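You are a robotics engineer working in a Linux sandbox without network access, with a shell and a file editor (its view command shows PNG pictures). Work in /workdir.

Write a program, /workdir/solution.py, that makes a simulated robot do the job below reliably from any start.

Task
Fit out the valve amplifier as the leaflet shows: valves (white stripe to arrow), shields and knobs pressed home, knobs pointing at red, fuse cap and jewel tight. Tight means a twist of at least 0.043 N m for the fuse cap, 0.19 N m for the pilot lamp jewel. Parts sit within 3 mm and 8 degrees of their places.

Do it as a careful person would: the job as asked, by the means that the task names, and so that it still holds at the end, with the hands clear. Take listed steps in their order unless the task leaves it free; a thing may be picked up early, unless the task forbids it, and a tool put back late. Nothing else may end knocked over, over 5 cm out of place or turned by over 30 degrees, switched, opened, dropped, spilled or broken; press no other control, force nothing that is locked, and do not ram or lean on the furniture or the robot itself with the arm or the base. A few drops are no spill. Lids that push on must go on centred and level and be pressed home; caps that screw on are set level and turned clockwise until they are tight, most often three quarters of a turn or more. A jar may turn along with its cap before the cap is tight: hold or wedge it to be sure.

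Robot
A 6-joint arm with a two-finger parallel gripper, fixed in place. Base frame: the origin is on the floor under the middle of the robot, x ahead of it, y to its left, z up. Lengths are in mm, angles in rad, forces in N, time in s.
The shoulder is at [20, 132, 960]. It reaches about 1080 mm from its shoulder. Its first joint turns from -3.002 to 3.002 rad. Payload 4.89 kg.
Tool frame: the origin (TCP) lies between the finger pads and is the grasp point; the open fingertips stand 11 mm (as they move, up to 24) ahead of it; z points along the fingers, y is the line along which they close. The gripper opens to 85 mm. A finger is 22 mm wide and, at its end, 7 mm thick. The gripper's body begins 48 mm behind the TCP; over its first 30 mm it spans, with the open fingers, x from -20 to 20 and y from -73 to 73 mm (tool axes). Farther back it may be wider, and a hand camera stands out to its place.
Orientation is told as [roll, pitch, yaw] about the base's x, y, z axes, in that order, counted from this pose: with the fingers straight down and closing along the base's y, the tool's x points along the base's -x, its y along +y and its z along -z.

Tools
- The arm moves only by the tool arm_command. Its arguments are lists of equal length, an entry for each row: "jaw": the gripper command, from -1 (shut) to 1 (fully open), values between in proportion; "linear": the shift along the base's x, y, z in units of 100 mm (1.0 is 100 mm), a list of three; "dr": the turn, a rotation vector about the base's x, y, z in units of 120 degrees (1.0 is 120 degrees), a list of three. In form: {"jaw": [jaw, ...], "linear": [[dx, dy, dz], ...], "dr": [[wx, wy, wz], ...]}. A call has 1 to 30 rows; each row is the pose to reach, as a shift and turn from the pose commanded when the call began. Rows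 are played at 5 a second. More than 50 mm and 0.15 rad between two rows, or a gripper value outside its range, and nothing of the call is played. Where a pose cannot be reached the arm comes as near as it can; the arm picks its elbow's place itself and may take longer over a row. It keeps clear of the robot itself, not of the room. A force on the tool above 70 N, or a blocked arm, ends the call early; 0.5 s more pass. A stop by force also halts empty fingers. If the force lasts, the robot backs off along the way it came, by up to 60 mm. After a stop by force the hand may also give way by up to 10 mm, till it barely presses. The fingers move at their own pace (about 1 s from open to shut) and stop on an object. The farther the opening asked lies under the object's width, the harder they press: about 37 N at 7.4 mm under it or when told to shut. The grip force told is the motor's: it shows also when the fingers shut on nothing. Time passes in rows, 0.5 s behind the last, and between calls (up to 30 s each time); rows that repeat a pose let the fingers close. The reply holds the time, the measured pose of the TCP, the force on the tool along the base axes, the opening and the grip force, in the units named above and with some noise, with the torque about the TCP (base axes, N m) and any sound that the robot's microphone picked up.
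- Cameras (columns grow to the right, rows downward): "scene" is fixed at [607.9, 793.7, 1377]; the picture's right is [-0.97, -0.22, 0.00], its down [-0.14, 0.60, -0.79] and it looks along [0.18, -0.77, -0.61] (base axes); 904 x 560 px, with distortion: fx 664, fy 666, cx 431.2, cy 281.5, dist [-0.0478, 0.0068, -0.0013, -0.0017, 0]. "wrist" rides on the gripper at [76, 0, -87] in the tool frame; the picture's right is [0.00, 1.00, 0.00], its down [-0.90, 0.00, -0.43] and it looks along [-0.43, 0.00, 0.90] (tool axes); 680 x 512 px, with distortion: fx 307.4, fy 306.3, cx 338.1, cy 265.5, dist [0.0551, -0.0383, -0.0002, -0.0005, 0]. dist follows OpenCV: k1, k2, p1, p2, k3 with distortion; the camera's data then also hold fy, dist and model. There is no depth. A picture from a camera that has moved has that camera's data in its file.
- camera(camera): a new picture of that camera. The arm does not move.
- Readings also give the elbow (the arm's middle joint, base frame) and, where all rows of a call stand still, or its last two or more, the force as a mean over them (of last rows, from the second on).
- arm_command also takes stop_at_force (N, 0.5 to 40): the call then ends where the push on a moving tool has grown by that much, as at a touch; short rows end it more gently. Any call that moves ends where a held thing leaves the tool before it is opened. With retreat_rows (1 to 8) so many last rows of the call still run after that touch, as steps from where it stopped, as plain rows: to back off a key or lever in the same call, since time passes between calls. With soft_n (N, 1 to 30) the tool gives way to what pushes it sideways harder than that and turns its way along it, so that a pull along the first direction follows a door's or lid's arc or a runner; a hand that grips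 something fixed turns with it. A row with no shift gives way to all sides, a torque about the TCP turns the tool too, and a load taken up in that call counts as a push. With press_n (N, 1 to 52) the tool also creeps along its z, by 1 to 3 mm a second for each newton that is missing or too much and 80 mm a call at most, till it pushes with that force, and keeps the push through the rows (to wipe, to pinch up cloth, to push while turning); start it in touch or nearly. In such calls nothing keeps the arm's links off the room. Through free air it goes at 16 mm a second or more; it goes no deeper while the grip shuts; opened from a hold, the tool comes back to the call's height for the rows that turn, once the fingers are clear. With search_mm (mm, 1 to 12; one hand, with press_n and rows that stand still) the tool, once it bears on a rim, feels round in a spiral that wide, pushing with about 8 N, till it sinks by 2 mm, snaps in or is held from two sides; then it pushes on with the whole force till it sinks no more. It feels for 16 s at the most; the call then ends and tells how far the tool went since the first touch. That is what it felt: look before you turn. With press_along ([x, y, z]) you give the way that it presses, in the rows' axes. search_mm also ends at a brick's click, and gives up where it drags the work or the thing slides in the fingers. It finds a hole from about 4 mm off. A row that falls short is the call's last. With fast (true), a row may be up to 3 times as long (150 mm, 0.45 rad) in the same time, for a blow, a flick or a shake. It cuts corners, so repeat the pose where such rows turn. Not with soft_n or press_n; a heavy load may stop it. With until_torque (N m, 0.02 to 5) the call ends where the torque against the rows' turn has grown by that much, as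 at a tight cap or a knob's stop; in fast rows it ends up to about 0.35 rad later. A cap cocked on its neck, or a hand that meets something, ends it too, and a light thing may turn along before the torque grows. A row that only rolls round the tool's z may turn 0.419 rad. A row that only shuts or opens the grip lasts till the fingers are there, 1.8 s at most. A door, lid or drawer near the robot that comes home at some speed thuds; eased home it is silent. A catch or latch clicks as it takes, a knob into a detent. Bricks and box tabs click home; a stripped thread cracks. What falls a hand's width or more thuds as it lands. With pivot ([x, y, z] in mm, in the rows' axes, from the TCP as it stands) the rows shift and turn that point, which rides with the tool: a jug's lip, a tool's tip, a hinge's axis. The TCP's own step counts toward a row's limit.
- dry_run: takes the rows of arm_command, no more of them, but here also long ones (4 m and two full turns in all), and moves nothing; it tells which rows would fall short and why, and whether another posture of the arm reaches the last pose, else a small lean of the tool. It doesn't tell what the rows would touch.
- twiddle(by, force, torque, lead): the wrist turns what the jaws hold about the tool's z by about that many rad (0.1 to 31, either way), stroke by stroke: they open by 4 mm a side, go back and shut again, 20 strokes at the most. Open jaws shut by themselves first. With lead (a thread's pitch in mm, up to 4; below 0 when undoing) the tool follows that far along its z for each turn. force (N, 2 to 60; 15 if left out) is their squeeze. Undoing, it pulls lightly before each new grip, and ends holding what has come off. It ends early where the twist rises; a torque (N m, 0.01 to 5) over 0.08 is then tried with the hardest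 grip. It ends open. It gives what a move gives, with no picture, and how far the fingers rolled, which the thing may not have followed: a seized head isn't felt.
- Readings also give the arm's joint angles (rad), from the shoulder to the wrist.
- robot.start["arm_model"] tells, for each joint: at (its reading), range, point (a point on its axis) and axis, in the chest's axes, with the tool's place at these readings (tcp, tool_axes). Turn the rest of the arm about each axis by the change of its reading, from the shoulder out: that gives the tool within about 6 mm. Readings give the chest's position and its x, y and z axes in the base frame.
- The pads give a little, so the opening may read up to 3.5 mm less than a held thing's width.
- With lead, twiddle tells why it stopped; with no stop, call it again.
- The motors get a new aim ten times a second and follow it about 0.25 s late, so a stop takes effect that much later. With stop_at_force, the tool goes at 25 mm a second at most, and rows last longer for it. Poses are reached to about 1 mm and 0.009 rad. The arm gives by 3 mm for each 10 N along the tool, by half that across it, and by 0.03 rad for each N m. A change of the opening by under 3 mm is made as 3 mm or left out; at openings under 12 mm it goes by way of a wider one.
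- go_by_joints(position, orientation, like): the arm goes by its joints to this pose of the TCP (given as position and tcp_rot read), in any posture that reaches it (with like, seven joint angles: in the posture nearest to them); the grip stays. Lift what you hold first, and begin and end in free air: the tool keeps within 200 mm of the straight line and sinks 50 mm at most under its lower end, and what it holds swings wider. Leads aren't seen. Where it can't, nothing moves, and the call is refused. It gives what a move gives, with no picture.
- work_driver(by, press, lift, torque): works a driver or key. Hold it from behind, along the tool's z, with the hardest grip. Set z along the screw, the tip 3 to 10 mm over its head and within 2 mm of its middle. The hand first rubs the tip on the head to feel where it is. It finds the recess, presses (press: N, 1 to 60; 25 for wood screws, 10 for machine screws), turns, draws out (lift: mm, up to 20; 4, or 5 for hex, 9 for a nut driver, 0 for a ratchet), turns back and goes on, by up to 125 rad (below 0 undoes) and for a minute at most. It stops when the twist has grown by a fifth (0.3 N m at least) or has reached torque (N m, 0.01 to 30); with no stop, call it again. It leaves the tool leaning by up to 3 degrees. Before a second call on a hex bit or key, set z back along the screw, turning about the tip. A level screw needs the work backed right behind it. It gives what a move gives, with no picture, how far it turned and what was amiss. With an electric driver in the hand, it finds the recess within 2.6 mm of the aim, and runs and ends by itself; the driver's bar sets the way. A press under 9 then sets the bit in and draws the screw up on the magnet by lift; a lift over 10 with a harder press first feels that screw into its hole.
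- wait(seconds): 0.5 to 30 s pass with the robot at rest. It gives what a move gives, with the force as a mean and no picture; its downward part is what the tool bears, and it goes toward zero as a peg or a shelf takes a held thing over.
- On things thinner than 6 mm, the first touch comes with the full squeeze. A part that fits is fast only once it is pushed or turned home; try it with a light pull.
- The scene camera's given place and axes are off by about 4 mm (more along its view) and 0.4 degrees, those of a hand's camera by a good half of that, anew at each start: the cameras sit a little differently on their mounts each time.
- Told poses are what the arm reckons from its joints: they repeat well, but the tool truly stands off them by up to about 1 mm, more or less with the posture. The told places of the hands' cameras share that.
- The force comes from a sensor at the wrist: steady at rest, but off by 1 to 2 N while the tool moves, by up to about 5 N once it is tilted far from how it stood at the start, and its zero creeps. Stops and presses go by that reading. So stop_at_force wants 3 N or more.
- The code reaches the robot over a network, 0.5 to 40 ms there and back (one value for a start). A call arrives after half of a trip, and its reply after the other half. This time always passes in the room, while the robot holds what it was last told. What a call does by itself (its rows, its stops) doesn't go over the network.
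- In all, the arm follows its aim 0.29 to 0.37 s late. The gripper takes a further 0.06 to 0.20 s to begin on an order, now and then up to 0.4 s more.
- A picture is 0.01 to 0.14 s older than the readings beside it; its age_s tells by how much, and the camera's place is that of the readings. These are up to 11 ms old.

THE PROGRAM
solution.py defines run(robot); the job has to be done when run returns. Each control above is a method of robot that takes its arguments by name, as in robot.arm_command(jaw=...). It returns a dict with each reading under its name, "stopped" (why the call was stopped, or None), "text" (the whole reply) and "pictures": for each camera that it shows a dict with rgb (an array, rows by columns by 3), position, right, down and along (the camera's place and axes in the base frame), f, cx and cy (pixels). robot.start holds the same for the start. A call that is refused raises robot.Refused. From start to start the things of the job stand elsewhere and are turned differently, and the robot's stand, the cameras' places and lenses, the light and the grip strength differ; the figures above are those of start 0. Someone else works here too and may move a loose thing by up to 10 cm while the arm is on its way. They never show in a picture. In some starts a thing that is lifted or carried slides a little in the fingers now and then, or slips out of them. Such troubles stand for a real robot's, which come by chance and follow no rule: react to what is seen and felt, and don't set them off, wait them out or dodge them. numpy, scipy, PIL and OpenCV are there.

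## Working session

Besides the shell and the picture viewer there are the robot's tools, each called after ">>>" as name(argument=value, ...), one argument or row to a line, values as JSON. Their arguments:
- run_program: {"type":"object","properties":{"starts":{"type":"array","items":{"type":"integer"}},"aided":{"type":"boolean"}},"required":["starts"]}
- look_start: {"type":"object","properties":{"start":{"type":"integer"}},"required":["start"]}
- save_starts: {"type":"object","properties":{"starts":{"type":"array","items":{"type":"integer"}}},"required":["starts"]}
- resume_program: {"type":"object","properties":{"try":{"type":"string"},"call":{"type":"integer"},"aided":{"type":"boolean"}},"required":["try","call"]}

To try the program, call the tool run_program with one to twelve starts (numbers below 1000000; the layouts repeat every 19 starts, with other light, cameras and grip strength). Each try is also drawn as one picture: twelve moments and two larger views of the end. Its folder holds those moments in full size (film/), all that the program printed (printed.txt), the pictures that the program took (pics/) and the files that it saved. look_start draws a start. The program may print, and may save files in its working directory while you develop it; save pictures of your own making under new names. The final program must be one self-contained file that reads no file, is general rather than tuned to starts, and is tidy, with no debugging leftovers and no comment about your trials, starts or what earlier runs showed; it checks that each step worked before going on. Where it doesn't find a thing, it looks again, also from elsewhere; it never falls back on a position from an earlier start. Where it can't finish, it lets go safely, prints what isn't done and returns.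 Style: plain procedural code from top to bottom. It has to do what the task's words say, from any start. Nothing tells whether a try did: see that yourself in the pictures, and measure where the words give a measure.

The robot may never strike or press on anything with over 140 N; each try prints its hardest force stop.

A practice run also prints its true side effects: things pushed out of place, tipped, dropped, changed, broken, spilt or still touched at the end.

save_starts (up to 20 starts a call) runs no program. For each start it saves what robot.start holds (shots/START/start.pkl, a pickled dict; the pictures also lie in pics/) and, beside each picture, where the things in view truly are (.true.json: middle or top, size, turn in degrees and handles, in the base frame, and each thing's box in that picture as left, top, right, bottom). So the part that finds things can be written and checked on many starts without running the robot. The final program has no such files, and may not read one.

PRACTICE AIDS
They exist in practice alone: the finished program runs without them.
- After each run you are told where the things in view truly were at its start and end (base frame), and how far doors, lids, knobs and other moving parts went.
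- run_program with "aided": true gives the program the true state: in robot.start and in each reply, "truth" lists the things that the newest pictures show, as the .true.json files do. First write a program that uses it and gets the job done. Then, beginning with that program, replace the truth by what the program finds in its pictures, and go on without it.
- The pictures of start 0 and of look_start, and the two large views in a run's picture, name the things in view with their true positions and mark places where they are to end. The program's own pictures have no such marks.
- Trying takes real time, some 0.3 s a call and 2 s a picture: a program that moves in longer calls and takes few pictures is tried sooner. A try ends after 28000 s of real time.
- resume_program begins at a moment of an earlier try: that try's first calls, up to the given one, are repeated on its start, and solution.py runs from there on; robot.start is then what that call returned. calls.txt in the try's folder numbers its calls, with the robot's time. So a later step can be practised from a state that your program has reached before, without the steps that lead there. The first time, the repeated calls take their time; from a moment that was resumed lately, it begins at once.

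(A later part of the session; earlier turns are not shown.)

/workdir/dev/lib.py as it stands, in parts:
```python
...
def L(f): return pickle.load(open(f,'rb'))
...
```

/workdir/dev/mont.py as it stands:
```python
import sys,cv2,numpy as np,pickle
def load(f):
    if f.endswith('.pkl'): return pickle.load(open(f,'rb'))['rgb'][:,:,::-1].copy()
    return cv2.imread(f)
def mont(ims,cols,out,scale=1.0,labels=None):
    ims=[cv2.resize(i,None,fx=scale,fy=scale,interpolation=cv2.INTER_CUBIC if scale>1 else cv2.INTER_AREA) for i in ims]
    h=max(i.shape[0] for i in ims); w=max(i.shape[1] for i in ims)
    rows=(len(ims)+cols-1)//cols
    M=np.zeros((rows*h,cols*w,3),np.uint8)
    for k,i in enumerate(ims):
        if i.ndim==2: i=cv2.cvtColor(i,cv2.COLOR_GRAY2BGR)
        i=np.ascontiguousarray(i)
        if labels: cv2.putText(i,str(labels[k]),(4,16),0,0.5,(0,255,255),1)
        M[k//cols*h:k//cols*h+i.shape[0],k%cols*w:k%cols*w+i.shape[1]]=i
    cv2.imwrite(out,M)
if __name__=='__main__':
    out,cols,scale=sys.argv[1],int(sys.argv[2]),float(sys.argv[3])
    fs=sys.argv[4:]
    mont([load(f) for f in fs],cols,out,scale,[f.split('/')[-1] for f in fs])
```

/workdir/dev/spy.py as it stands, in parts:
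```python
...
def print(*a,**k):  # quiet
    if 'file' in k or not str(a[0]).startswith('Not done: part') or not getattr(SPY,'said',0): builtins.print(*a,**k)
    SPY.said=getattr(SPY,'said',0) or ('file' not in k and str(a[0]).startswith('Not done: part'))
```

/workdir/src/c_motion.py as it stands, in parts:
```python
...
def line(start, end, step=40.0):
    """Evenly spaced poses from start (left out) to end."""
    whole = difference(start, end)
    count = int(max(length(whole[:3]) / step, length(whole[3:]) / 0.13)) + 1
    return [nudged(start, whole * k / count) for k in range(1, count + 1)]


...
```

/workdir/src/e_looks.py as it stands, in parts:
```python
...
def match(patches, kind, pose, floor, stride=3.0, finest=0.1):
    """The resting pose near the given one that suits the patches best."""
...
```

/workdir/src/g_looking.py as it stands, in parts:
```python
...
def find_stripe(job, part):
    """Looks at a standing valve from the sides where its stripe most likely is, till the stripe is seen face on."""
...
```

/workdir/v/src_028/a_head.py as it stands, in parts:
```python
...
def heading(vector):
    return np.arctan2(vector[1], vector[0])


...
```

```bash
cd /workdir && cat dev/spy.py dev/build.sh dev/f.sh dev/lib.py; cat dev/truthlib.py; ls runs/029_start121 runs/029_start121/pics | head -30; sed -n 1,60p runs/029_start121/calls.txt | cut -c1-200
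```

```text
# ======== dev logging only
import pickle, time, inspect, traceback
np.set_printoptions(suppress=True,precision=1,linewidth=250)
LOG=open('log.txt','w'); SPY=Record(n=0,step=-1,since=0,truth=[],off=np.zeros(3),notes=[])
def log(*a): print(*a,file=LOG,flush=True)
def note(*a): log('NOTE',*a); SPY.notes.append(' '.join(map(str,a)))
def who(k=2): return '<'.join([f.function for f in inspect.stack(0)[2:8] if f.function not in ('wrapper','<listcomp>')][:k])
def brief(t): return f"{t['name']} {t['centre']} y{t['yaw']} t{t.get('tilt')}"
def versus(kind,P):
    c=placed(P,(0,2.7*(kind=='knob'),(KINDS[kind].outline[-1][0]-PINS*(kind in VALVES))/2)) if kind in KINDS else P[:3,3]-(0,0,9)
    T=[t for t in SPY.truth if TRUE_KIND.get(t['name'],t['name'])==kind]
    if not T: return None
    t=min(T,key=lambda t:length(c-t['centre']))
    return np.r_[t['centre']+SPY.off-c,np.degrees(wrapped(np.radians(t['yaw'])-heading(P[:,0])))*(kind in KEYED and P[2,2]>.99),t.get('tilt',0)-np.degrees(np.arccos(min(P[2,2],1)))]
def take_picture(job, camera="wrist"):
    r=job.robot.camera(camera=camera); tag='watch' if 'watch' in who(2) else {'look_from':'survey','still_there':'close','fit':'held','look_at':'at'}.get(who(1),camera)
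    pic=dict(r['pictures'][camera]); pic['tool']=measured(job); pic['truth']=r.get('truth'); pic['opening']=job.reply['opening']
    pic['held']=(job.held.kind,job.held.grasp) if job.held else None; pic['mount']=job.mount; pic['known']=known_things(job); pic['fitted']=list(job.fitted); pic['bench']=job.bench; pic['wall']=job.wall
    pic['rgb']=cv2.imencode('.png',pic['rgb'])[1]
    pickle.dump(pic,open(f's{SPY.n:03d}{tag}.pkl','wb')); log('PIC',SPY.n,tag); SPY.n+=1
    SPY.truth=(SPY.truth if tag in ('survey','watch') else [])+(r.get('truth') or [])
    if job.held:
        e=versus(job.held.kind,measured(job)@inverse(job.held.grasp)); log('INHAND',e)
        if e is not None and (length(e[:3])>3 or abs(e[3])>4 or abs(e[4])>3): note('inhand',job.held.kind,e,job.reply['t'])
    return view_of(job,r['pictures'][camera],camera)
_play=play
def play(job,poses,widths=None,**o):
    ok=_play(job,poses,widths,**o); r=job.reply
    skip=('t:','position','tcp_rot','force:','torque:','opening','gripper_force','joint','elbow','chest','mean force','stops so far','hardest press')
    e=difference(poses[-1],measured(job)); txt=' | '.join(l[:110] for l in r['text'].split('\n') if not l.startswith(skip))
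    log(r['t'],who(),len(poses),{k:v for k,v in o.items() if k!='press_along'} or '',r['position'],'e',np.round(e[:3],1).tolist(),round(float(length(e[3:])),3),'F',r['force'],'Tz',r['torque'][2],'op',r['opening'],txt)
    if (not ok and not o) or any(w in txt for w in ('thud','crack','left the tool')): note(r['t'],who(),txt[:120])
    if len(job.fitted)!=SPY.step: SPY.step,SPY.since=len(job.fitted),r['t']
    if r['t']-SPY.since>1300: raise RuntimeError('stuck')
    return ok
def spy(name,show):
    f=globals()[name]
    def wrapper(*a,**k):
        t0=time.process_time()
        if name in ('survey','watch_deck'): SPY.truth=[]
        if name=='carry_out': log('=====',*a[1:])
        r=f(*a,**k); log('>>',name,'%.1fs'%(time.process_time()-t0),show(r,*a)); return r
    globals()[name]=wrapper
def tell(th): return f"{th.kind} {th.pose[:3,3]} t{np.degrees(np.arccos(min(th.pose[2,2],1))):.0f} err {versus(th.kind,th.pose)}"
def show_survey(r,job):
    T=[t for t in SPY.truth if t['name']=='amplifier chassis']
    if T: SPY.off=job.chassis[:3,3]-true_pose(T[-1])[:3,3]
    miss=[k for k in PIECES if missing(job,k)]
    if job.surveys or miss: note('survey',*miss)
    for th in job.blocks+job.loose:
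        e=versus(th.kind,th.pose)
        if e is not None and (length(e[:3])>5 or abs(e[4])>6): note('misplaced',tell(th))
    return f"{r} {job.chassis[:3,3]} off {SPY.off} mount {job.mount*[1,1,1,1e3,1e3,1e3]} clutter {len(job.clutter)}"+''.join(f"\n    {tell(th)} {getattr(th,'trust',0):.2f}" for th in job.blocks+job.loose)
spy('survey',show_survey)
spy('locate_chassis',lambda r,*a:r)
spy('look_closely',lambda r,job,p:(r or note('gone',p.kind,versus(p.kind,p.pose),job.reply['t']),tell(p)))
spy('find_stripe',lambda r,job,p:(r or note('nostripe',job.reply['t']),tell(p)))
spy('pull_needed',lambda r,job:r and note('pull',r))
spy('set_aside',lambda r,job,p:note('aside'+'?'*job.in_doubt))
spy('fit',lambda r,job,p,plan:(r or note('FAIL',p.kind[:6],int(job.reply['t'])),'cost %.1f tilt %.0f'%(plan.cost,np.degrees(np.arccos(-plan.grasp[2,2])))))
spy('carry_out',lambda r,*a:r)
_run=run
def run(robot):
    try: _run(robot)
    except Exception: traceback.print_exc(file=LOG); print(traceback.format_exc()[-160:])
    print('; '.join(SPY.notes)[:450],'| cpu %.0f'%time.process_time())
spy('still_there',lambda r,job,p:(r or note('notthere',p.kind,versus(p.kind,p.pose),job.reply['t']),))
spy('fallen_on_deck',lambda r,job,V,k,s:(r and note('deck',versus(r.kind,r.pose),'%.2f'%(r.evidence/r.area)),r and tell(r)))
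spy('relocate',lambda r,job,p,pl:(r,len(pl),r or p.floor<DECK or note('NOGRASP')))
spy('watch_deck',lambda r,job:'')
spy('coax',lambda r,job,p:note('coax',p[0].frees,p[0].by[:2,3]))

import builtins
def print(*a,**k):  # quiet
    if 'file' in k or not str(a[0]).startswith('Not done: part') or not getattr(SPY,'said',0): builtins.print(*a,**k)
    SPY.said=getattr(SPY,'said',0) or ('file' not in k and str(a[0]).startswith('Not done: part'))
cd /workdir
if [ "$1" = final ]; then cat src/[a-y]_*.py > solution.py; else cat src/[a-y]_*.py dev/truthlib.py dev/spy.py $1 > solution.py; fi
python -m py_compile solution.py; rm -rf __pycache__; wc -l solution.py
f () 
{ 
    sed 's/the force on the tool changed by as much a/FORCE/; s/stopped in row/st/; s/mean force/mF/; s/, /,/g' runs/$1/log.txt | awk -v a=$2 -v b=$3 '{t=$1+0} t>0{on=(t>=a&&t<=b)} on' | grep -v '^>> locate' | cut -c1-${4:-175}
}
import glob,json,pickle,sys,time
sys.path.insert(0,'/workdir/dev')
from mont import mont
for _f in sorted(glob.glob('/workdir/src/[a-y]_*.py'))+['/workdir/dev/truthlib.py']: exec(compile(open(_f).read(),_f,'exec'))
np.set_printoptions(suppress=True,precision=2,linewidth=200)
def shot_truth(s):
    T=json.load(open(f'/workdir/shots/{s%19}/pics/000_scene.true.json')); return T['things'] if isinstance(T,dict) else T
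def L(f): return pickle.load(open(f,'rb'))
def LP(f):
    p=L(f)
    if p['rgb'].ndim<3: p['rgb']=cv2.imdecode(p['rgb'],1)
    return p
def VW(job,f):
    p=LP(f); T=p['tool']
    job.reply=dict(position=T[:3,3],tcp_rot=Rotation.from_matrix((T@FINGERS_DOWN)[:3,:3]).as_euler('xyz'),opening=p['opening'])
    v=view_of(job,p,'scene' if 'scene' in f else 'wrist'); v.truth=p['truth']; v.tool=T; v.held=p['held']; v.file=f
    return v
RUNS={int(d.split('start')[1]):d for d in sorted(glob.glob('/workdir/runs/009_*')+glob.glob('/workdir/runs/010_*'))}
def overlay(v,kind,P,size=300,gamma=0.75,lines=True):
    pcs=in_painting_order(v,kind,P); a=np.vstack([p for _,p in pcs]); c=(a.min(0)+a.max(0))/2; k=size/(np.ptp(a,axis=0).max()*1.25+6)
    M=np.array([[k,0,size/2-k*c[0]],[0,k,size/2-k*c[1]]])
    im=np.uint8(255*(np.clip(cv2.warpAffine(v.rgb[...,::-1].copy(),M,(size,size),flags=cv2.INTER_CUBIC),0,255)/255)**gamma)
    for m,p in pcs if lines else []: cv2.polylines(im,[cv2.convexHull(np.int32(((p-c)*k+size/2)*16))],True,(0,255,255),1,cv2.LINE_AA,4)
    return im
DBG=[]
def JOB(s):
    job=Record(fitted=[],dropped=None,misses=[],wall=NO_WALL,upset=set(VALVES),scenery=np.zeros(BENCH_SHEET.shape[:2],bool)); job.chassis,job.mount=L(RUNS[s]+'/cal.pkl'); job.bench=bench_frame(job)
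    th=[Record(kind=k,pose=P,floor=f) for k,P,f in L(RUNS[s]+'/found.pkl')]; job.blocks=th[:2]; job.loose=th[2:]
    job.off=job.chassis[:3,3]-true_pose(shot_truth(s)[0])[:3,3]
    return job
import os
def JV(f):
    """job and view as they were when picture f was taken"""
    p=L(f); job=Record(mount=p['mount'],fitted=p['fitted'],bench=p['bench'],pull=0,wall=p.get('wall',NO_WALL),sweeps=0,upset=set(VALVES),clear_deck=None,dropped=None,misses=[],scenery=np.zeros(BENCH_SHEET.shape[:2],bool),clutter=np.zeros((0,3)),chassis=p['known'][0][1])
    th=[Record(kind=k,pose=P) for k,P in p['known'][1:len(p['known'])-len(p['fitted'])]]
    job.blocks=[t for t in th if t.kind not in KINDS]; job.loose=[t for t in th if t.kind in KINDS]
    for t in th: t.floor=BENCH if t.kind not in KINDS or not stands(t.pose) else float(floor_under(job,t.pose[:3,3]))
    return job,VW(job,f)
def surveys(d):
    """(job, six views) for each survey of a run"""
    fs=sorted(glob.glob(d+'/s[0-9]*.pkl')); i=0
    while i<len(fs):
        if 'survey' in fs[i]:
            n=11 if 'scene' in fs[i-1] or 'wrist' in fs[i-1] else 9
            if i+n>=len(fs): break
            job,_=JV(fs[i+n]); job.blocks=[]; job.loose=[]; job.mat=np.zeros(BENCH_SHEET.shape[:2],bool)
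            yield job,[VW(job,f) for f in fs[i:i+n]]; i+=n
        else: i+=1
TRUE_KIND={'mains fuse':'fuse','preamp valve':'preamp valve','power valve':'power valve','rectifier valve':'rectifier valve','valve shield':'shield','fuse cap':'fuse cap','pilot lamp jewel':'jewel','pointer knob':'knob'}
def true_pose(t):
    k=TRUE_KIND.get(t['name']); c=np.array(t['centre'],float); yaw=np.radians(t.get('yaw',0))
    if t['name']=='amplifier chassis': return shift(c[0],c[1],DECK)@turn(0,0,yaw)
    if t['name']=='valve block': return shift(c[0],c[1],BLOCK_TOP)@turn(0,0,yaw)
    if t['name']=='fuse block': return shift(c[0],c[1],BENCH+16)@turn(0,0,yaw)
    if k is None: return None
    top=KINDS[k].outline[-1][0]; mid=(top-PINS*(k in VALVES))/2
    return shift(*c)@turn(0,0,yaw)@turn(np.radians(t.get('tilt',0))*(t.get('tilt',0)>8),0,0)@shift(0,-2.7*(k=='knob'),-mid)
def true_world(job,T):
    job.loose=[]; job.block=job.fuse_block=None; job.clutter=np.zeros((0,3))
    for t in T:
        P=true_pose(t)
        if t['name']=='amplifier chassis': job.chassis=P
        elif t['name']=='valve block': job.block=P
        elif t['name']=='fuse block': job.fuse_block=P
        elif P is not None: job.loose.append(Record(kind=TRUE_KIND[t['name']],pose=P))
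    job.loose=[p for p in job.loose if not any(k==p.kind and length(placed(job.chassis,pl)-p.pose[:3,3])<8 for k,pl in job.fitted)]
    if job.block is None:
        V=sorted([p.pose[:3,3] for p in job.loose if p.kind in VALVES and abs(p.pose[2,3]-760)<2 and p.pose[2,2]>.99 and p.kind=='power valve'],key=lambda v:v[1])
        if V: job.block=shift(V[0][0],V[0][1]+60,BLOCK_TOP)@turn(0,0,-np.pi/2)
runs/029_start121:
calls.txt
film
film.png
pics
printed.txt
solution.py

runs/029_start121/pics:
000_scene.json
000_scene.png
000_wrist.json
000_wrist.png
001_scene.json
001_scene.png
004_wrist.json
004_wrist.png
006_wrist.json
006_wrist.png
009_wrist.json
009_wrist.png
011_wrist.json
011_wrist.png
014_wrist.json
014_wrist.png
016_wrist.json
016_wrist.png
020_wrist.json
020_wrist.png
022_wrist.json
1 0.0 s camera
2 6.8 s arm_command
3 6.8 s camera
4 10.2 s arm_command
5 10.2 s camera
6 13.7 s arm_command
7 13.7 s camera
8 16.4 s arm_command
9 16.4 s camera
10 19.4 s arm_command
11 19.4 s camera
12 22.3 s arm_command
13 22.3 s camera
14 28.0 s arm_command
15 29.2 s arm_command
16 29.2 s camera
17 32.6 s arm_command
18 32.6 s camera
19 36.1 s arm_command
20 36.1 s camera
21 39.5 s arm_command
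22 39.6 s camera
23 43.0 s arm_command
24 43.0 s camera
25 68.4 s arm_command
26 72.6 s arm_command
27 72.6 s camera
28 77.5 s arm_command
29 78.3 s arm_command
30 78.3 s camera
31 81.0 s arm_command
32 81.0 s camera
33 85.8 s arm_command
34 86.6 s arm_command
35 86.6 s camera
36 93.2 s arm_command
37 94.0 s arm_command
38 94.0 s camera
39 99.0 s arm_command
40 99.0 s camera
41 100.1 s arm_command
42 102.5 s arm_command
43 103.7 s arm_command
44 105.1 s arm_command
45 110.2 s arm_command
46 115.0 s arm_command
47 116.6 s arm_command
48 117.6 s arm_command
49 120.2 s arm_command
50 121.4 s arm_command
51 122.5 s arm_command
52 129.4 s arm_command
53 132.8 s arm_command
54 132.9 s camera
55 135.9 s arm_command
56 135.9 s camera
57 136.9 s arm_command
58 139.3 s arm_command
59 140.6 s arm_command
60 142.0 s arm_command
```

```bash
cd /workdir && sh dev/build.sh && grep -h "find_stripe\|INHAND" runs/027_start57/log.txt | cut -c1-150 | head -20
```

```text
1840 solution.py
>> find_stripe 0.2s (True, 'preamp valve [706.1 304.6 760. ] t0 err [-0.3 -0.2  0.5 -0.3  0. ]')
INHAND [ 0.2  1.8 -1.1 -0.3 -0.1]
>> find_stripe 0.2s (True, 'preamp valve [704.6 124.6 760. ] t0 err [ 0.1 -0.2  0.5 -1.1  0. ]')
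INHAND [-1.2  1.3  0.7 -1.4 -0. ]
INHAND [ 1.5  1.2  0.1 -0.  -0.4]
INHAND [-0.   2.5 -0.7 -0.  -0.1]
>> find_stripe 0.2s (True, 'power valve [706.8 364.7 760. ] t0 err [-0.1 -0.4  0.5  1.6 -0. ]')
INHAND [0.4 1.6 1.2 1.7 0. ]
>> find_stripe 0.2s (True, 'power valve [705.  184.9 760. ] t0 err [-0.2 -0.6  0.5  1.  -0. ]')
INHAND [ 1.3  1.3  0.1 -2.7 -0.3]
>> find_stripe 0.4s (True, 'rectifier valve [705.7 244.6 760. ] t0 err [ 0.  -0.2 -0.2  0.6  0. ]')
INHAND [-0.   1.4 -0.4  0.3 -0.2]
```

>>> run_program(
  starts=[119,120,121,126,128],
  aided=true,
)

```text
start 119: the program ran to its end; ended at 1151 s after 498 calls; force stops 0; side effects: none; picture: runs/030_start119/film.png
truly, at the start (base frame, mm): amplifier chassis middle [843.0, -137.0, 801.0], turned 81.0 degrees; mains fuse middle [600.0, -222.0, 760.0], turned -85.0 degrees; preamp valve middle [662.0, 30.0, 781.0], turned -65.0 degrees; preamp valve middle [662.0, -150.0, 781.0], turned -125.0 degrees; valve shield middle [676.0, -270.0, 773.0], turned -61.0 degrees; valve shield middle [685.0, -379.0, 773.0], turned 81.0 degrees; power valve middle [823.0, 145.0, 755.0], turned -173.0 degrees; power valve middle [662.0, -90.0, 790.0], turned -50.0 degrees; rectifier valve middle [662.0, -30.0, 797.0], turned -115.0 degrees; fuse cap middle [617.0, -288.0, 748.0], turned -70.0 degrees; pilot lamp jewel middle [592.0, -359.0, 748.0], turned 111.0 degrees; pointer knob middle [688.0, 173.0, 748.0], turned -4.0 degrees; pointer knob middle [593.0, 69.0, 748.0], turned 49.0 degrees; pointer knob middle [589.0, -94.0, 748.0], turned 5.0 degrees
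truly, at the end (base frame, mm): amplifier chassis middle [843.0, -137.0, 801.0], turned 81.0 degrees; preamp valve middle [822.0, -281.0, 821.0], turned 81.0 degrees; preamp valve middle [833.0, -211.0, 821.0], turned 82.0 degrees; valve shield middle [832.0, -211.0, 829.0], turned -111.0 degrees; valve shield middle [821.0, -281.0, 829.0], turned 101.0 degrees; power valve middle [853.0, -78.0, 830.0], turned 82.0 degrees; power valve middle [843.0, -142.0, 830.0], turned 82.0 degrees; rectifier valve middle [867.0, -4.0, 838.0], turned 84.0 degrees; fuse cap middle [923.0, -13.0, 816.0], turned -49.0 degrees; pilot lamp jewel middle [912.0, -82.0, 806.0], turned 128.0 degrees; pointer knob middle [898.0, -156.0, 807.0], turned 81.0 degrees; pointer knob middle [879.0, -284.0, 807.0], turned 81.0 degrees; pointer knob middle [889.0, -220.0, 807.0], turned 81.0 degrees; valve block middle [662.0, -30.0, 750.0], turned -90.0 degrees; fuse block middle [600.0, -221.0, 748.0], turned -85.0 degrees
aside; inhand rectifier valve [1.7 1.3 0.8 1.6 4.8] 586.4 | cpu 51

start 120: the program ran to its end; ended at 1220 s after 560 calls; force stops 0; side effects: none; picture: runs/030_start120/film.png
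truly, at the start (base frame, mm): amplifier chassis middle [927.0, 247.0, 801.0], turned -88.0 degrees; mains fuse middle [624.0, 211.0, 760.0], turned -88.0 degrees; preamp valve middle [712.0, 380.0, 781.0], turned -65.0 degrees; preamp valve middle [712.0, 200.0, 781.0], turned -125.0 degrees; valve shield middle [661.0, 84.0, 773.0], turned 115.0 degrees; valve shield middle [735.0, 99.0, 773.0], turned -177.0 degrees; power valve middle [783.0, 304.0, 755.0], turned -151.0 degrees; power valve middle [712.0, 260.0, 790.0], turned -50.0 degrees; rectifier valve middle [712.0, 320.0, 797.0], turned -115.0 degrees; fuse cap middle [618.0, 21.0, 748.0], turned -16.0 degrees; pilot lamp jewel middle [684.0, 139.0, 748.0], turned -113.0 degrees; pointer knob middle [783.0, 542.0, 748.0], turned 44.0 degrees; pointer knob middle [652.0, 468.0, 748.0], turned 21.0 degrees; pointer knob middle [639.0, 392.0, 748.0], turned -36.0 degrees; fuse block middle [624.0, 211.0, 748.0], turned -88.0 degrees; valve block middle [712.0, 320.0, 750.0], turned -90.0 degrees
truly, at the end (base frame, mm): amplifier chassis middle [927.0, 247.0, 801.0], turned -88.0 degrees; preamp valve middle [923.0, 392.0, 821.0], turned -88.0 degrees; preamp valve middle [925.0, 322.0, 821.0], turned -87.0 degrees; valve shield middle [924.0, 322.0, 829.0], turned 157.0 degrees; valve shield middle [922.0, 392.0, 829.0], turned -156.0 degrees; power valve middle [929.0, 187.0, 830.0], turned -92.0 degrees; power valve middle [927.0, 252.0, 830.0], turned -86.0 degrees; rectifier valve middle [931.0, 112.0, 837.0], turned -89.0 degrees; fuse cap middle [870.0, 111.0, 816.0], turned -14.0 degrees; pilot lamp jewel middle [868.0, 181.0, 807.0], turned -155.0 degrees; pointer knob middle [867.0, 321.0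, 807.0], turned -88.0 degrees; pointer knob middle [869.0, 256.0, 807.0], turned -86.0 degrees; pointer knob middle [865.0, 386.0, 807.0], turned -88.0 degrees; fuse block middle [624.0, 209.0, 748.0], turned -88.0 degrees; valve block middle [712.0, 320.0, 750.0], turned -90.0 degrees
aside; aside; 1054.1 travel<carry stopped in row 20: the held thing left the tool; the commanded pose is now the measured one; FAIL knob 1056; survey; aside; aside | cpu 74

start 121: the program ran to its end; ended at 1359 s after 609 calls; force stops 0; side effects: none; picture: runs/030_start121/film.png
truly, at the start (base frame, mm): amplifier chassis middle [918.0, 264.0, 801.0], turned 95.0 degrees; mains fuse middle [696.0, 181.0, 760.0], turned -83.0 degrees; preamp valve middle [762.0, 330.0, 781.0], turned -65.0 degrees; preamp valve middle [762.0, 150.0, 781.0], turned -125.0 degrees; valve shield middle [759.0, 50.0, 773.0], turned 117.0 degrees; valve shield middle [915.0, -33.0, 773.0], turned 89.0 degrees; power valve middle [669.0, 475.0, 755.0], turned 5.0 degrees; power valve middle [762.0, 210.0, 790.0], turned -50.0 degrees; rectifier valve middle [762.0, 270.0, 797.0], turned -115.0 degrees; fuse cap middle [710.0, 119.0, 748.0], turned -86.0 degrees; pilot lamp jewel middle [706.0, -37.0, 748.0], turned 55.0 degrees; pointer knob middle [767.0, 465.0, 748.0], turned 132.0 degrees; pointer knob middle [674.0, 376.0, 748.0], turned -147.0 degrees; pointer knob middle [678.0, 323.0, 748.0], turned -2.0 degrees
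truly, at the end (base frame, mm): amplifier chassis middle [881.0, 259.0, 801.0], turned 94.0 degrees; preamp valve middle [886.0, 184.0, 821.0], turned 96.0 degrees; preamp valve middle [890.0, 114.0, 821.0], turned 95.0 degrees; valve shield middle [886.0, 184.0, 829.0], turned 46.0 degrees; valve shield middle [890.0, 114.0, 829.0], turned 87.0 degrees; power valve middle [877.0, 319.0, 830.0], turned 96.0 degrees; power valve middle [881.0, 254.0, 830.0], turned 102.0 degrees; rectifier valve middle [873.0, 393.0, 837.0], turned 94.0 degrees; fuse cap middle [932.0, 397.0, 816.0], turned -81.0 degrees; pilot lamp jewel middle [936.0, 327.0, 807.0], turned 95.0 degrees; pointer knob middle [939.0, 252.0, 807.0], turned 94.0 degrees; pointer knob middle [943.0, 187.0, 807.0], turned 93.0 degrees; pointer knob middle [947.0, 123.0, 807.0], turned 94.0 degrees; fuse block middle [696.0, 181.0, 748.0], turned -83.0 degrees; valve block middle [756.0, 269.0, 750.0], turned -88.0 degrees; white patch lead middle [755.0, 600.0, 743.0]
pull 37; aside; aside; survey; inhand power valve [ 1.5  0.6 -0.8  8.4 -0.1] 533.9; aside; aside | cpu 88

start 126: the program ran to its end; ended at 1302 s after 570 calls; force stops 0; side effects: none; picture: runs/030_start126/film.png
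truly, at the start (base frame, mm): amplifier chassis middle [794.0, 271.0, 801.0], turned 87.0 degrees; mains fuse middle [522.0, 211.0, 760.0], turned -90.0 degrees; preamp valve middle [615.0, 406.0, 781.0], turned -67.0 degrees; preamp valve middle [663.0, 203.0, 765.0], turned -99.0 degrees; valve shield middle [658.0, 19.0, 773.0], turned -91.0 degrees; valve shield middle [547.0, -9.0, 773.0], turned -167.0 degrees; power valve middle [619.0, 554.0, 755.0], turned 171.0 degrees; power valve middle [611.0, 286.0, 790.0], turned -52.0 degrees; rectifier valve middle [671.0, 343.0, 782.0], turned -26.0 degrees; fuse cap middle [528.0, 152.0, 748.0], turned -58.0 degrees; pilot lamp jewel middle [583.0, 119.0, 748.0], turned 158.0 degrees; pointer knob middle [560.0, 539.0, 748.0], turned -44.0 degrees; pointer knob middle [531.0, 390.0, 748.0], turned -118.0 degrees; pointer knob middle [547.0, 297.0, 748.0], turned -32.0 degrees; fuse block middle [522.0, 211.0, 748.0], turned -90.0 degrees; valve block middle [613.0, 346.0, 750.0], turned -92.0 degrees
truly, at the end (base frame, mm): amplifier chassis middle [794.0, 271.0, 801.0], turned 87.0 degrees; preamp valve middle [787.0, 126.0, 821.0], turned 87.0 degrees; preamp valve middle [791.0, 196.0, 821.0], turned 91.0 degrees; valve shield middle [787.0, 126.0, 829.0], turned -80.0 degrees; valve shield middle [790.0, 196.0, 829.0], turned -72.0 degrees; power valve middle [797.0, 331.0, 830.0], turned 88.0 degrees; power valve middle [794.0, 266.0, 830.0], turned 89.0 degrees; rectifier valve middle [801.0, 406.0, 837.0], turned 88.0 degrees; fuse cap middle [860.0, 403.0, 816.0], turned -112.0 degrees; pilot lamp jewel middle [857.0, 333.0, 807.0], turned 162.0 degrees; pointer knob middle [847.0, 193.0, 807.0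], turned 88.0 degrees; pointer knob middle [844.0, 128.0, 807.0], turned 88.0 degrees; pointer knob middle [850.0, 258.0, 807.0], turned 88.0 degrees; valve block middle [613.0, 346.0, 750.0], turned -92.0 degrees; fuse block middle [522.0, 211.0, 748.0], turned -90.0 degrees; white patch lead middle [605.0, 650.0, 743.0]
aside; inhand shield [ 0.2  0.5  3.6 -0.  -0.3] 346.7; aside; aside; aside; FAIL knob 1264 | cpu 60

start 128: the program ran to its end; ended at 1433 s after 626 calls; force stops 0; side effects: none; picture: runs/030_start128/film.png
truly, at the start (base frame, mm): amplifier chassis middle [878.0, 291.0, 801.0], turned 94.0 degrees; mains fuse middle [570.0, 263.0, 760.0], turned -92.0 degrees; preamp valve middle [688.0, 379.0, 781.0], turned -76.0 degrees; preamp valve middle [654.0, 202.0, 781.0], turned -136.0 degrees; valve shield middle [738.0, 46.0, 773.0], turned -54.0 degrees; valve shield middle [658.0, 12.0, 773.0], turned -84.0 degrees; power valve middle [764.0, 546.0, 755.0], turned -127.0 degrees; power valve middle [665.0, 261.0, 790.0], turned -61.0 degrees; rectifier valve middle [677.0, 320.0, 797.0], turned -126.0 degrees; fuse cap middle [575.0, 179.0, 748.0], turned -68.0 degrees; pilot lamp jewel middle [572.0, 105.0, 748.0], turned -68.0 degrees; pointer knob middle [650.0, 553.0, 748.0], turned -109.0 degrees; pointer knob middle [574.0, 464.0, 748.0], turned 151.0 degrees; pointer knob middle [582.0, 359.0, 748.0], turned 141.0 degrees; fuse block middle [570.0, 263.0, 748.0], turned -92.0 degrees; valve block middle [677.0, 320.0, 750.0], turned -101.0 degrees
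truly, at the end (base frame, mm): amplifier chassis middle [867.0, 289.0, 801.0], turned 94.0 degrees; preamp valve middle [872.0, 214.0, 821.0], turned 92.0 degrees; preamp valve middle [876.0, 144.0, 821.0], turned 94.0 degrees; valve shield middle [871.0, 214.0, 829.0], turned 56.0 degrees; valve shield middle [876.0, 144.0, 829.0], turned -80.0 degrees; power valve middle [863.0, 349.0, 830.0], turned 97.0 degrees; power valve middle [868.0, 284.0, 830.0], turned 93.0 degrees; rectifier valve middle [859.0, 423.0, 837.0], turned 94.0 degrees; fuse cap middle [918.0, 427.0, 816.0], turned -64.0 degrees; pilot lamp jewel middle [923.0, 357.0, 807.0], turned -64.0 degrees; pointer knob middle [925.0, 282.0, 807.0], turned 93.0 degrees; pointer knob middle [929.0, 217.0, 807.0], turned 94.0 degrees; pointer knob middle [933.0, 152.0, 807.0], turned 94.0 degrees; fuse block middle [570.0, 263.0, 748.0], turned -92.0 degrees; valve block middle [677.0, 320.0, 750.0], turned -101.0 degrees
misplaced power valve [791.4 525.1 756.1] t91 err [-4.   3.2 -0.5 -0.  -0.1]; pull 12; survey; 399.6 travel<carry stopped in row 6: the held thing left the tool; the commanded pose is now the measured one; FAIL shield 402; survey; inhand power valve [ 2.6  1.5 -0.5 -0.6 -0.5] 563.4; aside; aside | cpu 96
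```

```bash
cd /workdir && for s in 119 120 121 126 128; do echo == $s; grep -h "find_stripe\|INHAND\|=====\|>> fit" runs/030_start$s/log.txt | grep -A4 "===== .*valve" | grep -v "^--\|=====" | cut -c1-120; done
```

```text
== 119
>> find_stripe 0.2s (True, 'preamp valve [663.   30.4 760. ] t0 err [ 0.5 -0.2  0.5  0.6  0. ]')
INHAND [ 2.1 -0.2 -0.3  0.5 -0.2]
>> fit 0.4s (True, 'cost 0.9 tilt 0')
>> find_stripe 0.2s (True, 'preamp valve [ 663.7 -149.7  760. ] t0 err [-0.1  0.   0.5  0.3  0. ]')
INHAND [1.2 0.2 0.6 0.9 0. ]
>> fit 0.5s (True, 'cost 1.3 tilt 0')
>> find_stripe 0.2s (True, 'power valve [663.8 -89.4 760. ] t0 err [-0.2 -0.4  0.5  1.1  0. ]')
INHAND [ 2.5  0.3 -0.5  0.6 -0.2]
>> fit 0.5s (True, 'cost 1.7 tilt 0')
>> find_stripe 0.5s (True, 'power valve [ 664.2 -149.   760. ] t0 err [-0.7  0.3  0.5 -1.  -0. ]')
INHAND [ 1.8 -1.1  0.4 -0.2 -0.4]
>> fit 0.5s (True, 'cost 1.9 tilt 14')
>> find_stripe 0.2s (True, 'rectifier valve [663.5 -29.9 760. ] t0 err [ 0.   0.2 -0.2  1.8  0. ]')
INHAND [1.7 1.3 0.8 1.6 4.8]
>> fit 0.5s (True, 'cost 0.8 tilt 0')
== 120
>> find_stripe 0.2s (True, 'preamp valve [712.4 379.2 760. ] t0 err [-0.6  0.1  0.5  0.6  0. ]')
INHAND [ 0.1 -0.   0.4  1.1 -0.2]
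>> fit 0.3s (True, 'cost 3.4 tilt 14')
>> find_stripe 0.2s (True, 'preamp valve [712.5 198.8 760. ] t0 err [-0.7  0.5  0.5  1.2 -0. ]')
INHAND [-0.7 -0.6  0.   1.6 -0.3]
>> fit 0.4s (True, 'cost 1.8 tilt 10')
>> find_stripe 0.2s (True, 'power valve [712.8 258.8 760. ] t0 err [-1.   0.5  0.5  1.9  0. ]')
INHAND [ 0.2 -0.4  0.9  2.  -0.1]
>> fit 0.3s (True, 'cost 1.7 tilt 10')
>> find_stripe 0.6s (True, 'power valve [713.8 197.7 760. ] t0 err [-1.1  0.6  0.5 -0.3 -0. ]')
INHAND [ 0.2 -0.6 -0.4 -3.7 -0.3]
>> fit 0.3s (True, 'cost 1.8 tilt 14')
>> find_stripe 0.2s (True, 'rectifier valve [712.7 318.8 760. ] t0 err [-0.9  0.5 -0.2  0.2  0. ]')
INHAND [-1.6 -1.7 -0.7 -0.7 -0.2]
>> fit 0.3s (True, 'cost 0.7 tilt 0')
== 121
>> find_stripe 0.2s (True, 'preamp valve [761.8 150.2 760. ] t0 err [-0.8  0.1  0.5  0.2 -0. ]')
INHAND [ 0.9  1.4  0.1  0.1 -0.2]
>> fit 0.4s (True, 'cost 7.4 tilt 18')
>> find_stripe 0.2s (True, 'preamp valve [754.6 330.5 760. ] t0 err [-0.5 -0.3  0.5  1.3 -0. ]')
INHAND [ 0.2  0.7 -0.4  2.1 -0.2]
>> fit 0.4s (True, 'cost 10.9 tilt 21')
>> find_stripe 0.2s (True, 'power valve [759.  211.2 760. ] t0 err [-1.  -1.   0.5  3.4  0. ]')
INHAND [ 1.5  0.6 -0.8  8.4 -0.1]
>> fit 0.4s (True, 'cost 55.0 tilt 5')
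>> find_stripe 0.4s (True, 'power valve [763.5 152.4 760. ] t0 err [-1.5  0.8  0.5  1.7 -0. ]')
INHAND [ 1.9  0.7 -0.   2.6 -0.1]
>> fit 0.4s (True, 'cost 4.0 tilt 5')
>> find_stripe 0.2s (True, 'rectifier valve [756.4 271.  760. ] t0 err [-0.4 -0.7 -0.2  0.4  0. ]')
INHAND [ 1.3  1.5 -1.   0.4 -0.3]
>> fit 0.5s (True, 'cost 6.0 tilt 0')
== 126
>> find_stripe 0.2s (True, 'preamp valve [616.4 406.3 760. ] t0 err [-0.8 -0.1  0.5  0.5  0. ]')
INHAND [ 1.8 -1.   0.6 -0.1  0. ]
>> fit 0.4s (True, 'cost 0.5 tilt 0')
>> find_stripe 0.1s (True, 'preamp valve [610.1 226.6 760. ] t0 err [-0.4  0.5  0.5  3.7  0. ]')
INHAND [ 1.5 -0.1  0.6  3.7 -0.3]
>> fit 0.5s (True, 'cost 1.7 tilt 10')
>> find_stripe 0.2s (True, 'power valve [612.1 286.4 760. ] t0 err [-0.4 -0.2  0.5  2.  -0. ]')
INHAND [ 2.3 -1.8 -0.   1.9 -0.1]
>> fit 0.4s (True, 'cost 1.6 tilt 0')
>> find_stripe 0.7s (True, 'power valve [616.3 346.2 760. ] t0 err [-0.7 -0.   0.5 -0.2  0. ]')
INHAND [ 2.2 -0.5  1.  -0.4 -0.1]
>> fit 0.4s (True, 'cost 1.8 tilt 14')
>> find_stripe 0.1s (True, 'rectifier valve [620.9 466.3 760. ] t0 err [-1.2 -0.1 -0.2 -0.3  0. ]')
INHAND [ 1.1 -1.  -0.  -0.2 -0.1]
>> fit 0.3s (True, 'cost 0.8 tilt 0')
== 128
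>> find_stripe 0.2s (True, 'preamp valve [655.  203.6 760. ] t0 err [-0.1 -0.4  0.5  0.9 -0. ]')
INHAND [ 1.5  0.7 -0.3  0.5 -0.2]
>> fit 0.5s (True, 'cost 0.7 tilt 0')
>> find_stripe 0.2s (True, 'preamp valve [689.3 380.3 760. ] t0 err [-0.4 -0.1  0.5 -0.5  0. ]')
INHAND [ 2.3  0.8 -0.9 -0.6  0.6]
>> fit 0.5s (True, 'cost 0.9 tilt 0')
>> find_stripe 0.2s (True, 'power valve [666.7 262.8 760. ] t0 err [-0.8 -0.4  0.5 -0.1  0. ]')
INHAND [ 2.6  1.5 -0.5 -0.6 -0.5]
>> fit 0.5s (True, 'cost 1.7 tilt 0')
>> find_stripe 0.6s (True, 'power valve [656.1 204.2 760. ] t0 err [-0.3  0.2  0.5  2.6  0. ]')
INHAND [-0.3  1.5  0.8  3.3 -0.1]
>> fit 0.5s (True, 'cost 1.9 tilt 14')
>> find_stripe 0.2s (True, 'rectifier valve [677.6 321.5 760. ] t0 err [ 0.2 -0.1 -0.2  0.3  0. ]')
INHAND [ 1.8  0.7 -0.4  0.4 -0.3]
>> fit 0.4s (True, 'cost 1.1 tilt 10')
```

```bash
cd /workdir && . dev/f.sh; f 030_start121 505 560 200; sed -n '/^def plan_grasp/,$p' src/b_room.py; grep -n "FACET\|GRASP_TURNS" src/*.py
```

```text
507.7 travel<look_at 23  [832.5,233.4,883.4] e [0.5,0.2,-0.9] 0.007 F [-0.1,0.0,0.2] Tz 0.01 op 75.3 
PIC 63 at
>> look_closely 0.1s (True,'power valve [759.  211.2 760. ] t0 err [-1.  -1.   0.5  3.1  0. ]')
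510.3 travel<look_at 9  [736.1,191.5,880.3] e [0.1,-0.5,0.3] 0.004 F [0.1,0.3,-0.1] Tz 0.01 op 74.7 
PIC 64 at
>> find_stripe 0.2s (True,'power valve [759.  211.2 760. ] t0 err [-1.  -1.   0.5  3.4  0. ]')
519.6 travel<take 31  [758.1,210.7,867.9] e [-0.5,-0.1,0.5] 0.006 F [-0.2,0.3,0.3] Tz 0.02 op 44.1 
PIC 65 close
>> still_there 0.1s (True,)
520.7 move<take 2  [758.1,210.6,862.9] e [-0.5,-0.2,0.5] 0.006 F [0.0,0.8,0.2] Tz 0.01 op 44.1 
523.5 take<fit 7 {'stop_at_force': 8} [758.4,210.6,811.4] e [-0.2,-0.2,0.5] 0.006 F [-0.1,0.4,0.2] Tz 0.02 op 44.1 
524.8 set_fingers<take 1  [758.4,210.6,811.6] e [-0.2,-0.2,0.7] 0.006 F [0.2,0.4,0.7] Tz 0.02 op 29.7 
526.2 move<take 4  [757.9,210.6,832.9] e [-0.7,-0.2,0.0] 0.006 F [-0.3,0.3,-1.0] Tz -0.01 op 29.7 
533.9 travel<carry 32  [881.2,254.6,889.2] e [-0.7,-0.6,0.3] 0.002 F [0.3,-0.1,-0.5] Tz 0.03 op 29.1 
PIC 66 held
INHAND [ 1.5  0.6 -0.8  8.4 -0.1]
NOTE inhand power valve [ 1.5  0.6 -0.8  8.4 -0.1] 533.9
535.0 move<feel_into 2  [881.2,254.7,887.0] e [-0.5,-0.5,0.1] 0.003 F [0.5,0.1,-0.2] Tz 0.03 op 29.1 
537.4 feel_into<fit 12 {'stop_at_force': 5} [881.4,254.4,863.1] e [-0.3,-0.8,14.2] 0.003 F [0.2,-0.2,-0.1] Tz 0.02 op 29.1 st 9: FORCEs was asked; the commanded pose now lies on the ro
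539.6 press<feel_into 8 {'press_n': 7} [881.0,254.4,862.5] e [-0.4,0.0,-0.6] 0.003 F [-2.2,-2.1,6.9] Tz 0.01 op 29.1 
541.2 press<feel_into 5 {'press_n': 7} [880.8,254.2,862.5] e [0.2,0.2,0.0] 0.003 F [-1.7,-0.9,7.0] Tz 0.02 op 29.1 
547.7 press<feel_into 6 {'press_n': 10,'search_mm': 4} [880.3,252.5,856.9] e [-0.5,-1.7,-5.6] 0.029 F [-0.1,0.1,0.3] Tz 0.03 op 29.1 the tool went since the first touch: [-0.6,-1.4,-5.5] | st 6: it sa
549.1 press<feel_into 4 {'press_n': 1} [880.3,252.5,856.9] e [0.1,-0.0,0.0] 0.002 F [-0.6,0.4,2.9] Tz 0.03 op 29.1 
552.5 press<press_home 14 {'press_n': 27} [880.7,253.0,851.2] e [0.6,0.4,-5.7] 0.007 F [-5.0,-0.1,25.4] Tz 0.04 op 29.1 heard: snap
554.3 press<press_home 6 {'press_n': 1} [880.4,252.9,851.2] e [0.7,-0.1,0.0] 0.004 F [4.9,1.3,0.3] Tz 0.03 op 29.1 
556.0 set_fingers<let_go 1  [880.3,253.0,851.2] e [-0.1,0.1,0.0] 0.002 F [0.2,-0.1,-0.2] Tz 0.02 op 38.7 
557.4 let_go<fit 4  [879.1,252.0,905.2] e [-1.4,0.2,-0.5] 0.008 F [0.5,0.3,-0.5] Tz 0.02 op 38.7 
>> fit 0.4s (True,'cost 55.0 tilt 5')
>> carry_out 3.3s True
===== power valve (60,0,4)
def plan_grasp(job, part, goals, keyed, slide=0):
    """The best way to take a part to one of the goals, or None. Unless it is keyed, it may arrive turned about its axis."""
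    points, best = obstacles(job, part), None
    upright, handiest = stands(part.pose), np.mean([tilt_of(pose) for pose in [part.pose] + goals[:1]])
    for tilt in UPRIGHT_TILTS if upright else sorted(SIDE_TILTS, key=lambda tilt: abs(abs(tilt) - handiest)):
        start = np.full(len(GRASP_TURNS), 4 * abs(abs(tilt) - handiest) + abs(slide) / 30)
        if best is not None and start[0] >= best.cost:
            break
        if part.kind == "knob" and upright:
            askew = np.abs(np.cos(GRASP_TURNS))
            start += np.where(askew > (0.01 if keyed else 0.7), np.inf, 15 * askew)
        if part.kind in VALVES and keyed:
            start += np.maximum(np.abs(wrapped(GRASP_TURNS - np.pi / 2)) - 0.15, 0) ** 2 * 5
        grasps = [grasp_pose(part.kind, about, tilt) if upright else side_grasp_pose(part, about, tilt, slide)
                  for about in GRASP_TURNS]
        for i in np.flatnonzero(np.isfinite(start)):
            start[i] += pose_cost(points, part.pose @ grasps[i], span(part) + OPEN_BY, 25)
        for goal in goals if np.isfinite(start).any() else ():
            end = arrival_costs(points, part.kind, goal, grasps)
            i, j = [np.argmin(start + end)] * 2 if keyed else (np.argmin(start), np.argmin(end))
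            if start[i] + end[j] < (np.inf if best is None else best.cost):
                best = Record(cost=start[i] + end[j], grasp=grasps[i], goal=goal @ grasps[j] @ inverse(grasps[i]))
    return best


src/b_room.py:113:GRASP_TURNS = np.radians(np.arange(0, 360, 10))
src/b_room.py:118:FACET = np.pi / 8
src/b_room.py:125:        about = (np.floor(about / FACET) + 0.5) * FACET
src/b_room.py:175:        start = np.full(len(GRASP_TURNS), 4 * abs(abs(tilt) - handiest) + abs(slide) / 30)
src/b_room.py:179:            askew = np.abs(np.cos(GRASP_TURNS))
src/b_room.py:182:            start += np.maximum(np.abs(wrapped(GRASP_TURNS - np.pi / 2)) - 0.15, 0) ** 2 * 5
src/b_room.py:184:                  for about in GRASP_TURNS]
src/s_skills.py:101:                     + abs(wrapped(spin)) * (part.kind == "knob"), place @ turn(0, 0, spin)) for spin in GRASP_TURNS),
src/s_skills.py:148:                 for lean in (0, -0.15, 0.15, -0.35, 0.35) for nod in (0, -0.3, 0.3, -0.6, 0.6) for roll in GRASP_TURNS[::9]]
src/t_chassis.py:8:        rounds = ([grasp_pose(kind, about, tilt) for about in GRASP_TURNS] for tilt in UPRIGHT_TILTS)
```

```bash
cd /workdir && sed -n 108,170p src/b_room.py; cat > dev/t61.py <<'E'
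from lib import *
import re
rows=[]
for d in sorted(glob.glob('/workdir/runs/0[123]*_start*')):
    if not os.path.exists(d+'/log.txt'): continue
    lines=open(d+'/log.txt').read().split('\n'); fs=None
    for i,l in enumerate(lines):
        m=re.match(r">> find_stripe.*True, '(\w+) valve.*err \[(.*)\]",l)
        if m: fs=(m[1],float(m[2].split()[3])); ops=[]
        if l.startswith('>> fit') or l.startswith('>> set_aside'): fs=None
        if fs and ('set_fingers<take' in l or (ops and ' op ' in l)): ops.append(float(re.search(r' op ([\d.]+)',l)[1]))
        m=re.match(r'PIC (\d+) held',l)
        if m and fs and lines[i+1]!='INHAND None':
            f=d+'/s%03dheld.pkl'%int(m[1])
            if not os.path.exists(f): continue
            k,G=L(f)['held']; e=[float(x) for x in lines[i+1][8:-1].split()]
            rows.append((d[-12:],fs[0],np.degrees(heading(G[:,1])),np.degrees(np.arccos(-G[2,2])),fs[1],e[3],e[4],ops[0],ops[-1],int(m[1]))); fs=None
pickle.dump(rows,open('/workdir/v/yaws.pkl','wb'))
for k in ('preamp','power','rectifier'):
    R=[r for r in rows if r[1]==k]; a=np.array([r[2:9] for r in R])
    print(k,len(R),'stripe err mean %.2f sd %.2f max %.1f'%(a[:,2].mean(),a[:,2].std(),abs(a[:,2]).max()),'turn sd %.2f'%(a[:,3]-a[:,2]).std())
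    for r in R:
        if abs(r[5]-r[4])>2.5 or abs(r[4])>3.5: print('  ',r[0],np.round(r[2:],1))
E
cd dev && python3 t61.py
```

```text
    return np.vstack(clouds)


# ---------------------------------------------------------------- choosing a grasp

GRASP_TURNS = np.radians(np.arange(0, 360, 10))
UPRIGHT_TILTS = np.radians([0, 5, -5, 10, -10, 14, -14, 18, -18, 21, -21, 24, -24, 27, -27, 30, -30])
SIDE_TILTS = np.radians(np.arange(-150, 151, 7.5))
OPEN_BY = 14
# The rectifier's glass has sixteen faces, and it rolls in the fingers unless the pads lie on two of them.
FACET = np.pi / 8


def grasp_pose(kind, about, tilt):
    """The tool's pose in a standing part's frame: turned about the part's axis, then tilted about the closing line."""
    shape = KINDS[kind]
    if kind == "rectifier valve":
        about = (np.floor(about / FACET) + 0.5) * FACET
    depth = (shape.hold - shape.low - 11 * abs(np.sin(tilt))) / np.cos(tilt)
    return (shift(0, 0, shape.hold) @ turn(0, 0, about) @ turn(0, tilt, 0) @ FINGERS_DOWN
            @ shift(0, 0, depth - fingertip(shape.width)))


def side_grasp_pose(part, about, tilt, slide):
    """The same for a fallen part, slid along its axis and raised till the fingertips are off the floor."""
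    hold, depth = KINDS[part.kind].hold + slide, 2 if part.kind in SMALL else 6
    lean = np.copysign(tilt_of(part.pose), tilt)
    sag = depth * np.cos(tilt - lean) + 11 * abs(np.sin(tilt - lean))
    lift = max(part.floor + 1.2 + sag - placed(part.pose, (0, 0, hold))[2], 0)
    return (shift(0, 0, hold) @ turn(0, 0, about) @ turn(0, lean, 0) @ shift(0, 0, lift) @ turn(0, tilt - lean, 0)
            @ FINGERS_DOWN @ shift(0, 0, depth - fingertip(span(part))))


def span(part):
    """How wide the part is between the pads."""
    return 28 if part.kind == "knob" and not stands(part.pose) else KINDS[part.kind].width


def backed_off(tool, by):
    """The tool drawn back as nearly upward as the plane of its pads allows."""
    return shift(*(by * unit(UP - tool[2, 1] * tool[:3, 1]))) @ tool


def pose_cost(points, tool, width, rise):
    """How awkward it is to work at this pose and up to rise above it; infinite where it can't be done."""
    low, high = arm_posture(tool), arm_posture(raised(tool, rise))
    spare = min(low.spare, high.spare)
    if spare < 4 or abs(low.roll) > 2.97 or tool[2, 2] > -0.3:
        return np.inf
    gap = clearance(points, tool, width)
    if gap < 3:
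        return np.inf
    return ((max(0, 1 - spare / 25) * 2) ** 2 + (max(0, 1 - gap / 14) * 3) ** 2 + 8 * abs(tool[2, 1])
            + max(0, abs(low.roll) - 2.7) * 2 + abs(low.roll) / 20)


def arrival_costs(points, kind, goal, grasps):
    """How awkward it is to bring a part to the goal by each of a round of grasps, with room to turn one that screws on."""
    costs = [pose_cost(points, goal @ grasp, KINDS[kind].width + 9, KINDS[kind].rise) for grasp in grasps]
    return np.mean([np.roll(costs, k) for k in ((-2, -1, 0, 1, 2) if kind in TIGHT else (0,))], axis=0)


def plan_grasp(job, part, goals, keyed, slide=0):
preamp 142 stripe err mean 0.32 sd 0.87 max 3.7 turn sd 1.24
   s/011_start3 [-174.9    0.     0.     5.     0.    28.1   28.1   20. ]
   /014_start33 [-150.     0.    -2.9   -6.6    0.9   27.6   27.1   26. ]
   /020_start38 [-160.     0.    -0.3    2.7    0.7   28.1   27.6   15. ]
   /020_start38 [150.   18.   -0.4   4.    0.8  27.6  27.1  19. ]
   /020_start43 [150.    0.    0.1   4.1   0.7  27.7  27.4  19. ]
   /020_start45 [-120.    18.    -0.4    5.2   -0.2   27.5   27.3   30. ]
   /020_start54 [150.   18.    0.9   4.1  -0.3  27.6  27.2  19. ]
   /023_start61 [160.    0.   -0.3  -4.1  -0.1  28.1  27.7  19. ]
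   /025_start76 [-150.     5.    -0.3   -3.4   -0.2   27.6   27.2   19. ]
   /027_start76 [-150.     5.     0.3   -4.5   -0.4   27.6   27.2   19. ]
   030_start126 [150.   10.    3.7   3.7  -0.3  27.3  27.3  29. ]
power 113 stripe err mean 1.16 sd 1.19 max 3.7 turn sd 1.57
   /011_start10 [144.7   0.    3.7   8.4   0.8  28.9  28.9  39. ]
   /011_start10 [154.4  14.    2.6   6.2  -0.1  29.3  29.3  47. ]
   /011_start12 [143.1   0.    1.5   4.6  -0.2  28.8  28.8  30. ]
   s/011_start2 [-141.1    0.     3.6    2.2    0.9   28.8   28.8   27. ]
   s/011_start3 [153.2  14.    2.1   5.3  -0.3  29.2  29.2  34. ]
   s/011_start3 [152.9  14.    1.4   4.2  -0.2  29.2  29.2  38. ]
   /014_start27 [-150.    14.     3.7    3.    -0.1   29.2   29.2   30. ]
   /014_start33 [-140.     0.     2.6   -2.6    0.8   28.3   28.3   33. ]
   /020_start33 [150.   14.    0.6   3.3  -0.2  29.3  28.8  48. ]
   /020_start43 [-150.    14.     1.6   -3.2   -0.2   29.2   28.8   38. ]
   /023_start58 [140.    0.    3.6   3.3   0.8  28.9  28.9 104. ]
   /025_start78 [-140.     0.     0.9   -4.4    1.8   28.5   28.5   78. ]
   /025_start78 [-150.    14.     0.6   -4.5   -0.3   29.1   28.8  114. ]
   /026_start57 [-160.    14.     1.8    5.3   -0.2   29.2   29.2  101. ]
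   /026_start77 [140.    0.   -0.9   3.2  -0.2  28.8  28.8  93. ]
   /027_start57 [-150.    10.     1.    -2.7   -0.3   29.2   29.2   57. ]
   030_start120 [-150.    14.    -0.3   -3.7   -0.3   29.2   28.8   64. ]
   030_start121 [-0.   5.   3.4  8.4 -0.1 29.7 29.1 66. ]
rectifier 56 stripe err mean 0.94 sd 1.34 max 4.1 turn sd 0.99
   /014_start23 [-150.     0.     4.1    4.2   -0.2   38.4   38.4   34. ]
   /014_start30 [-140.     5.    -1.7    1.     1.8   38.4   38.4   64. ]
   /014_start32 [-150.     0.     3.7    3.4   -0.1   38.3   38.3   33. ]
   /017_start36 [160.    5.    0.9  -4.4   0.8  38.9  38.4  42. ]
```

```bash
cd /workdir && cat > dev/t62.py <<'E'
from lib import *
rows=L('/workdir/v/yaws.pkl')
ims=[]
for k,(lo,hi) in (('preamp',(26.5,28.5)),('power',(28,30)),('rectifier',(37.5,39.5))):
    a=np.array([r[2:9] for r in rows if r[1]==k])
    ph0=(a[:,0]-a[:,2])%22.5; ph1=(a[:,0]-a[:,3])%22.5
    for x,y,(l,h),t in ((ph0,a[:,5],(lo,hi),'op0 vs phase0'),(ph1,a[:,6],(lo,hi),'op1 vs phase1'),(ph0,-(a[:,3]-a[:,2]),(-7,7),'dphase vs phase0')):
        im=np.full((300,400,3),255,np.uint8)
        for g in np.arange(0,22.6,2.5): cv2.line(im,(int(g/22.5*399),0),(int(g/22.5*399),299),(220,220,220))
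        cv2.line(im,(0,150),(399,150),(200,200,200)); cv2.rectangle(im,(0,0),(399,299),(0,0,0))
        for xx,yy,tt in zip(x,y,a[:,1]): cv2.circle(im,(int(xx/22.5*399),int(299-(yy-l)/(h-l)*299)),2,(255,0,0) if tt<7 else (0,0,255),-1)
        cv2.putText(im,f'{k} {t} [{l},{h}]',(5,14),0,0.45,(0,0,0)); ims.append(im)
cv2.imwrite('/workdir/v/a.png',np.vstack([np.hstack(ims[i:i+3]) for i in (0,3,6)]))
E
cd dev && python3 t62.py
```

```text
(no output)
```

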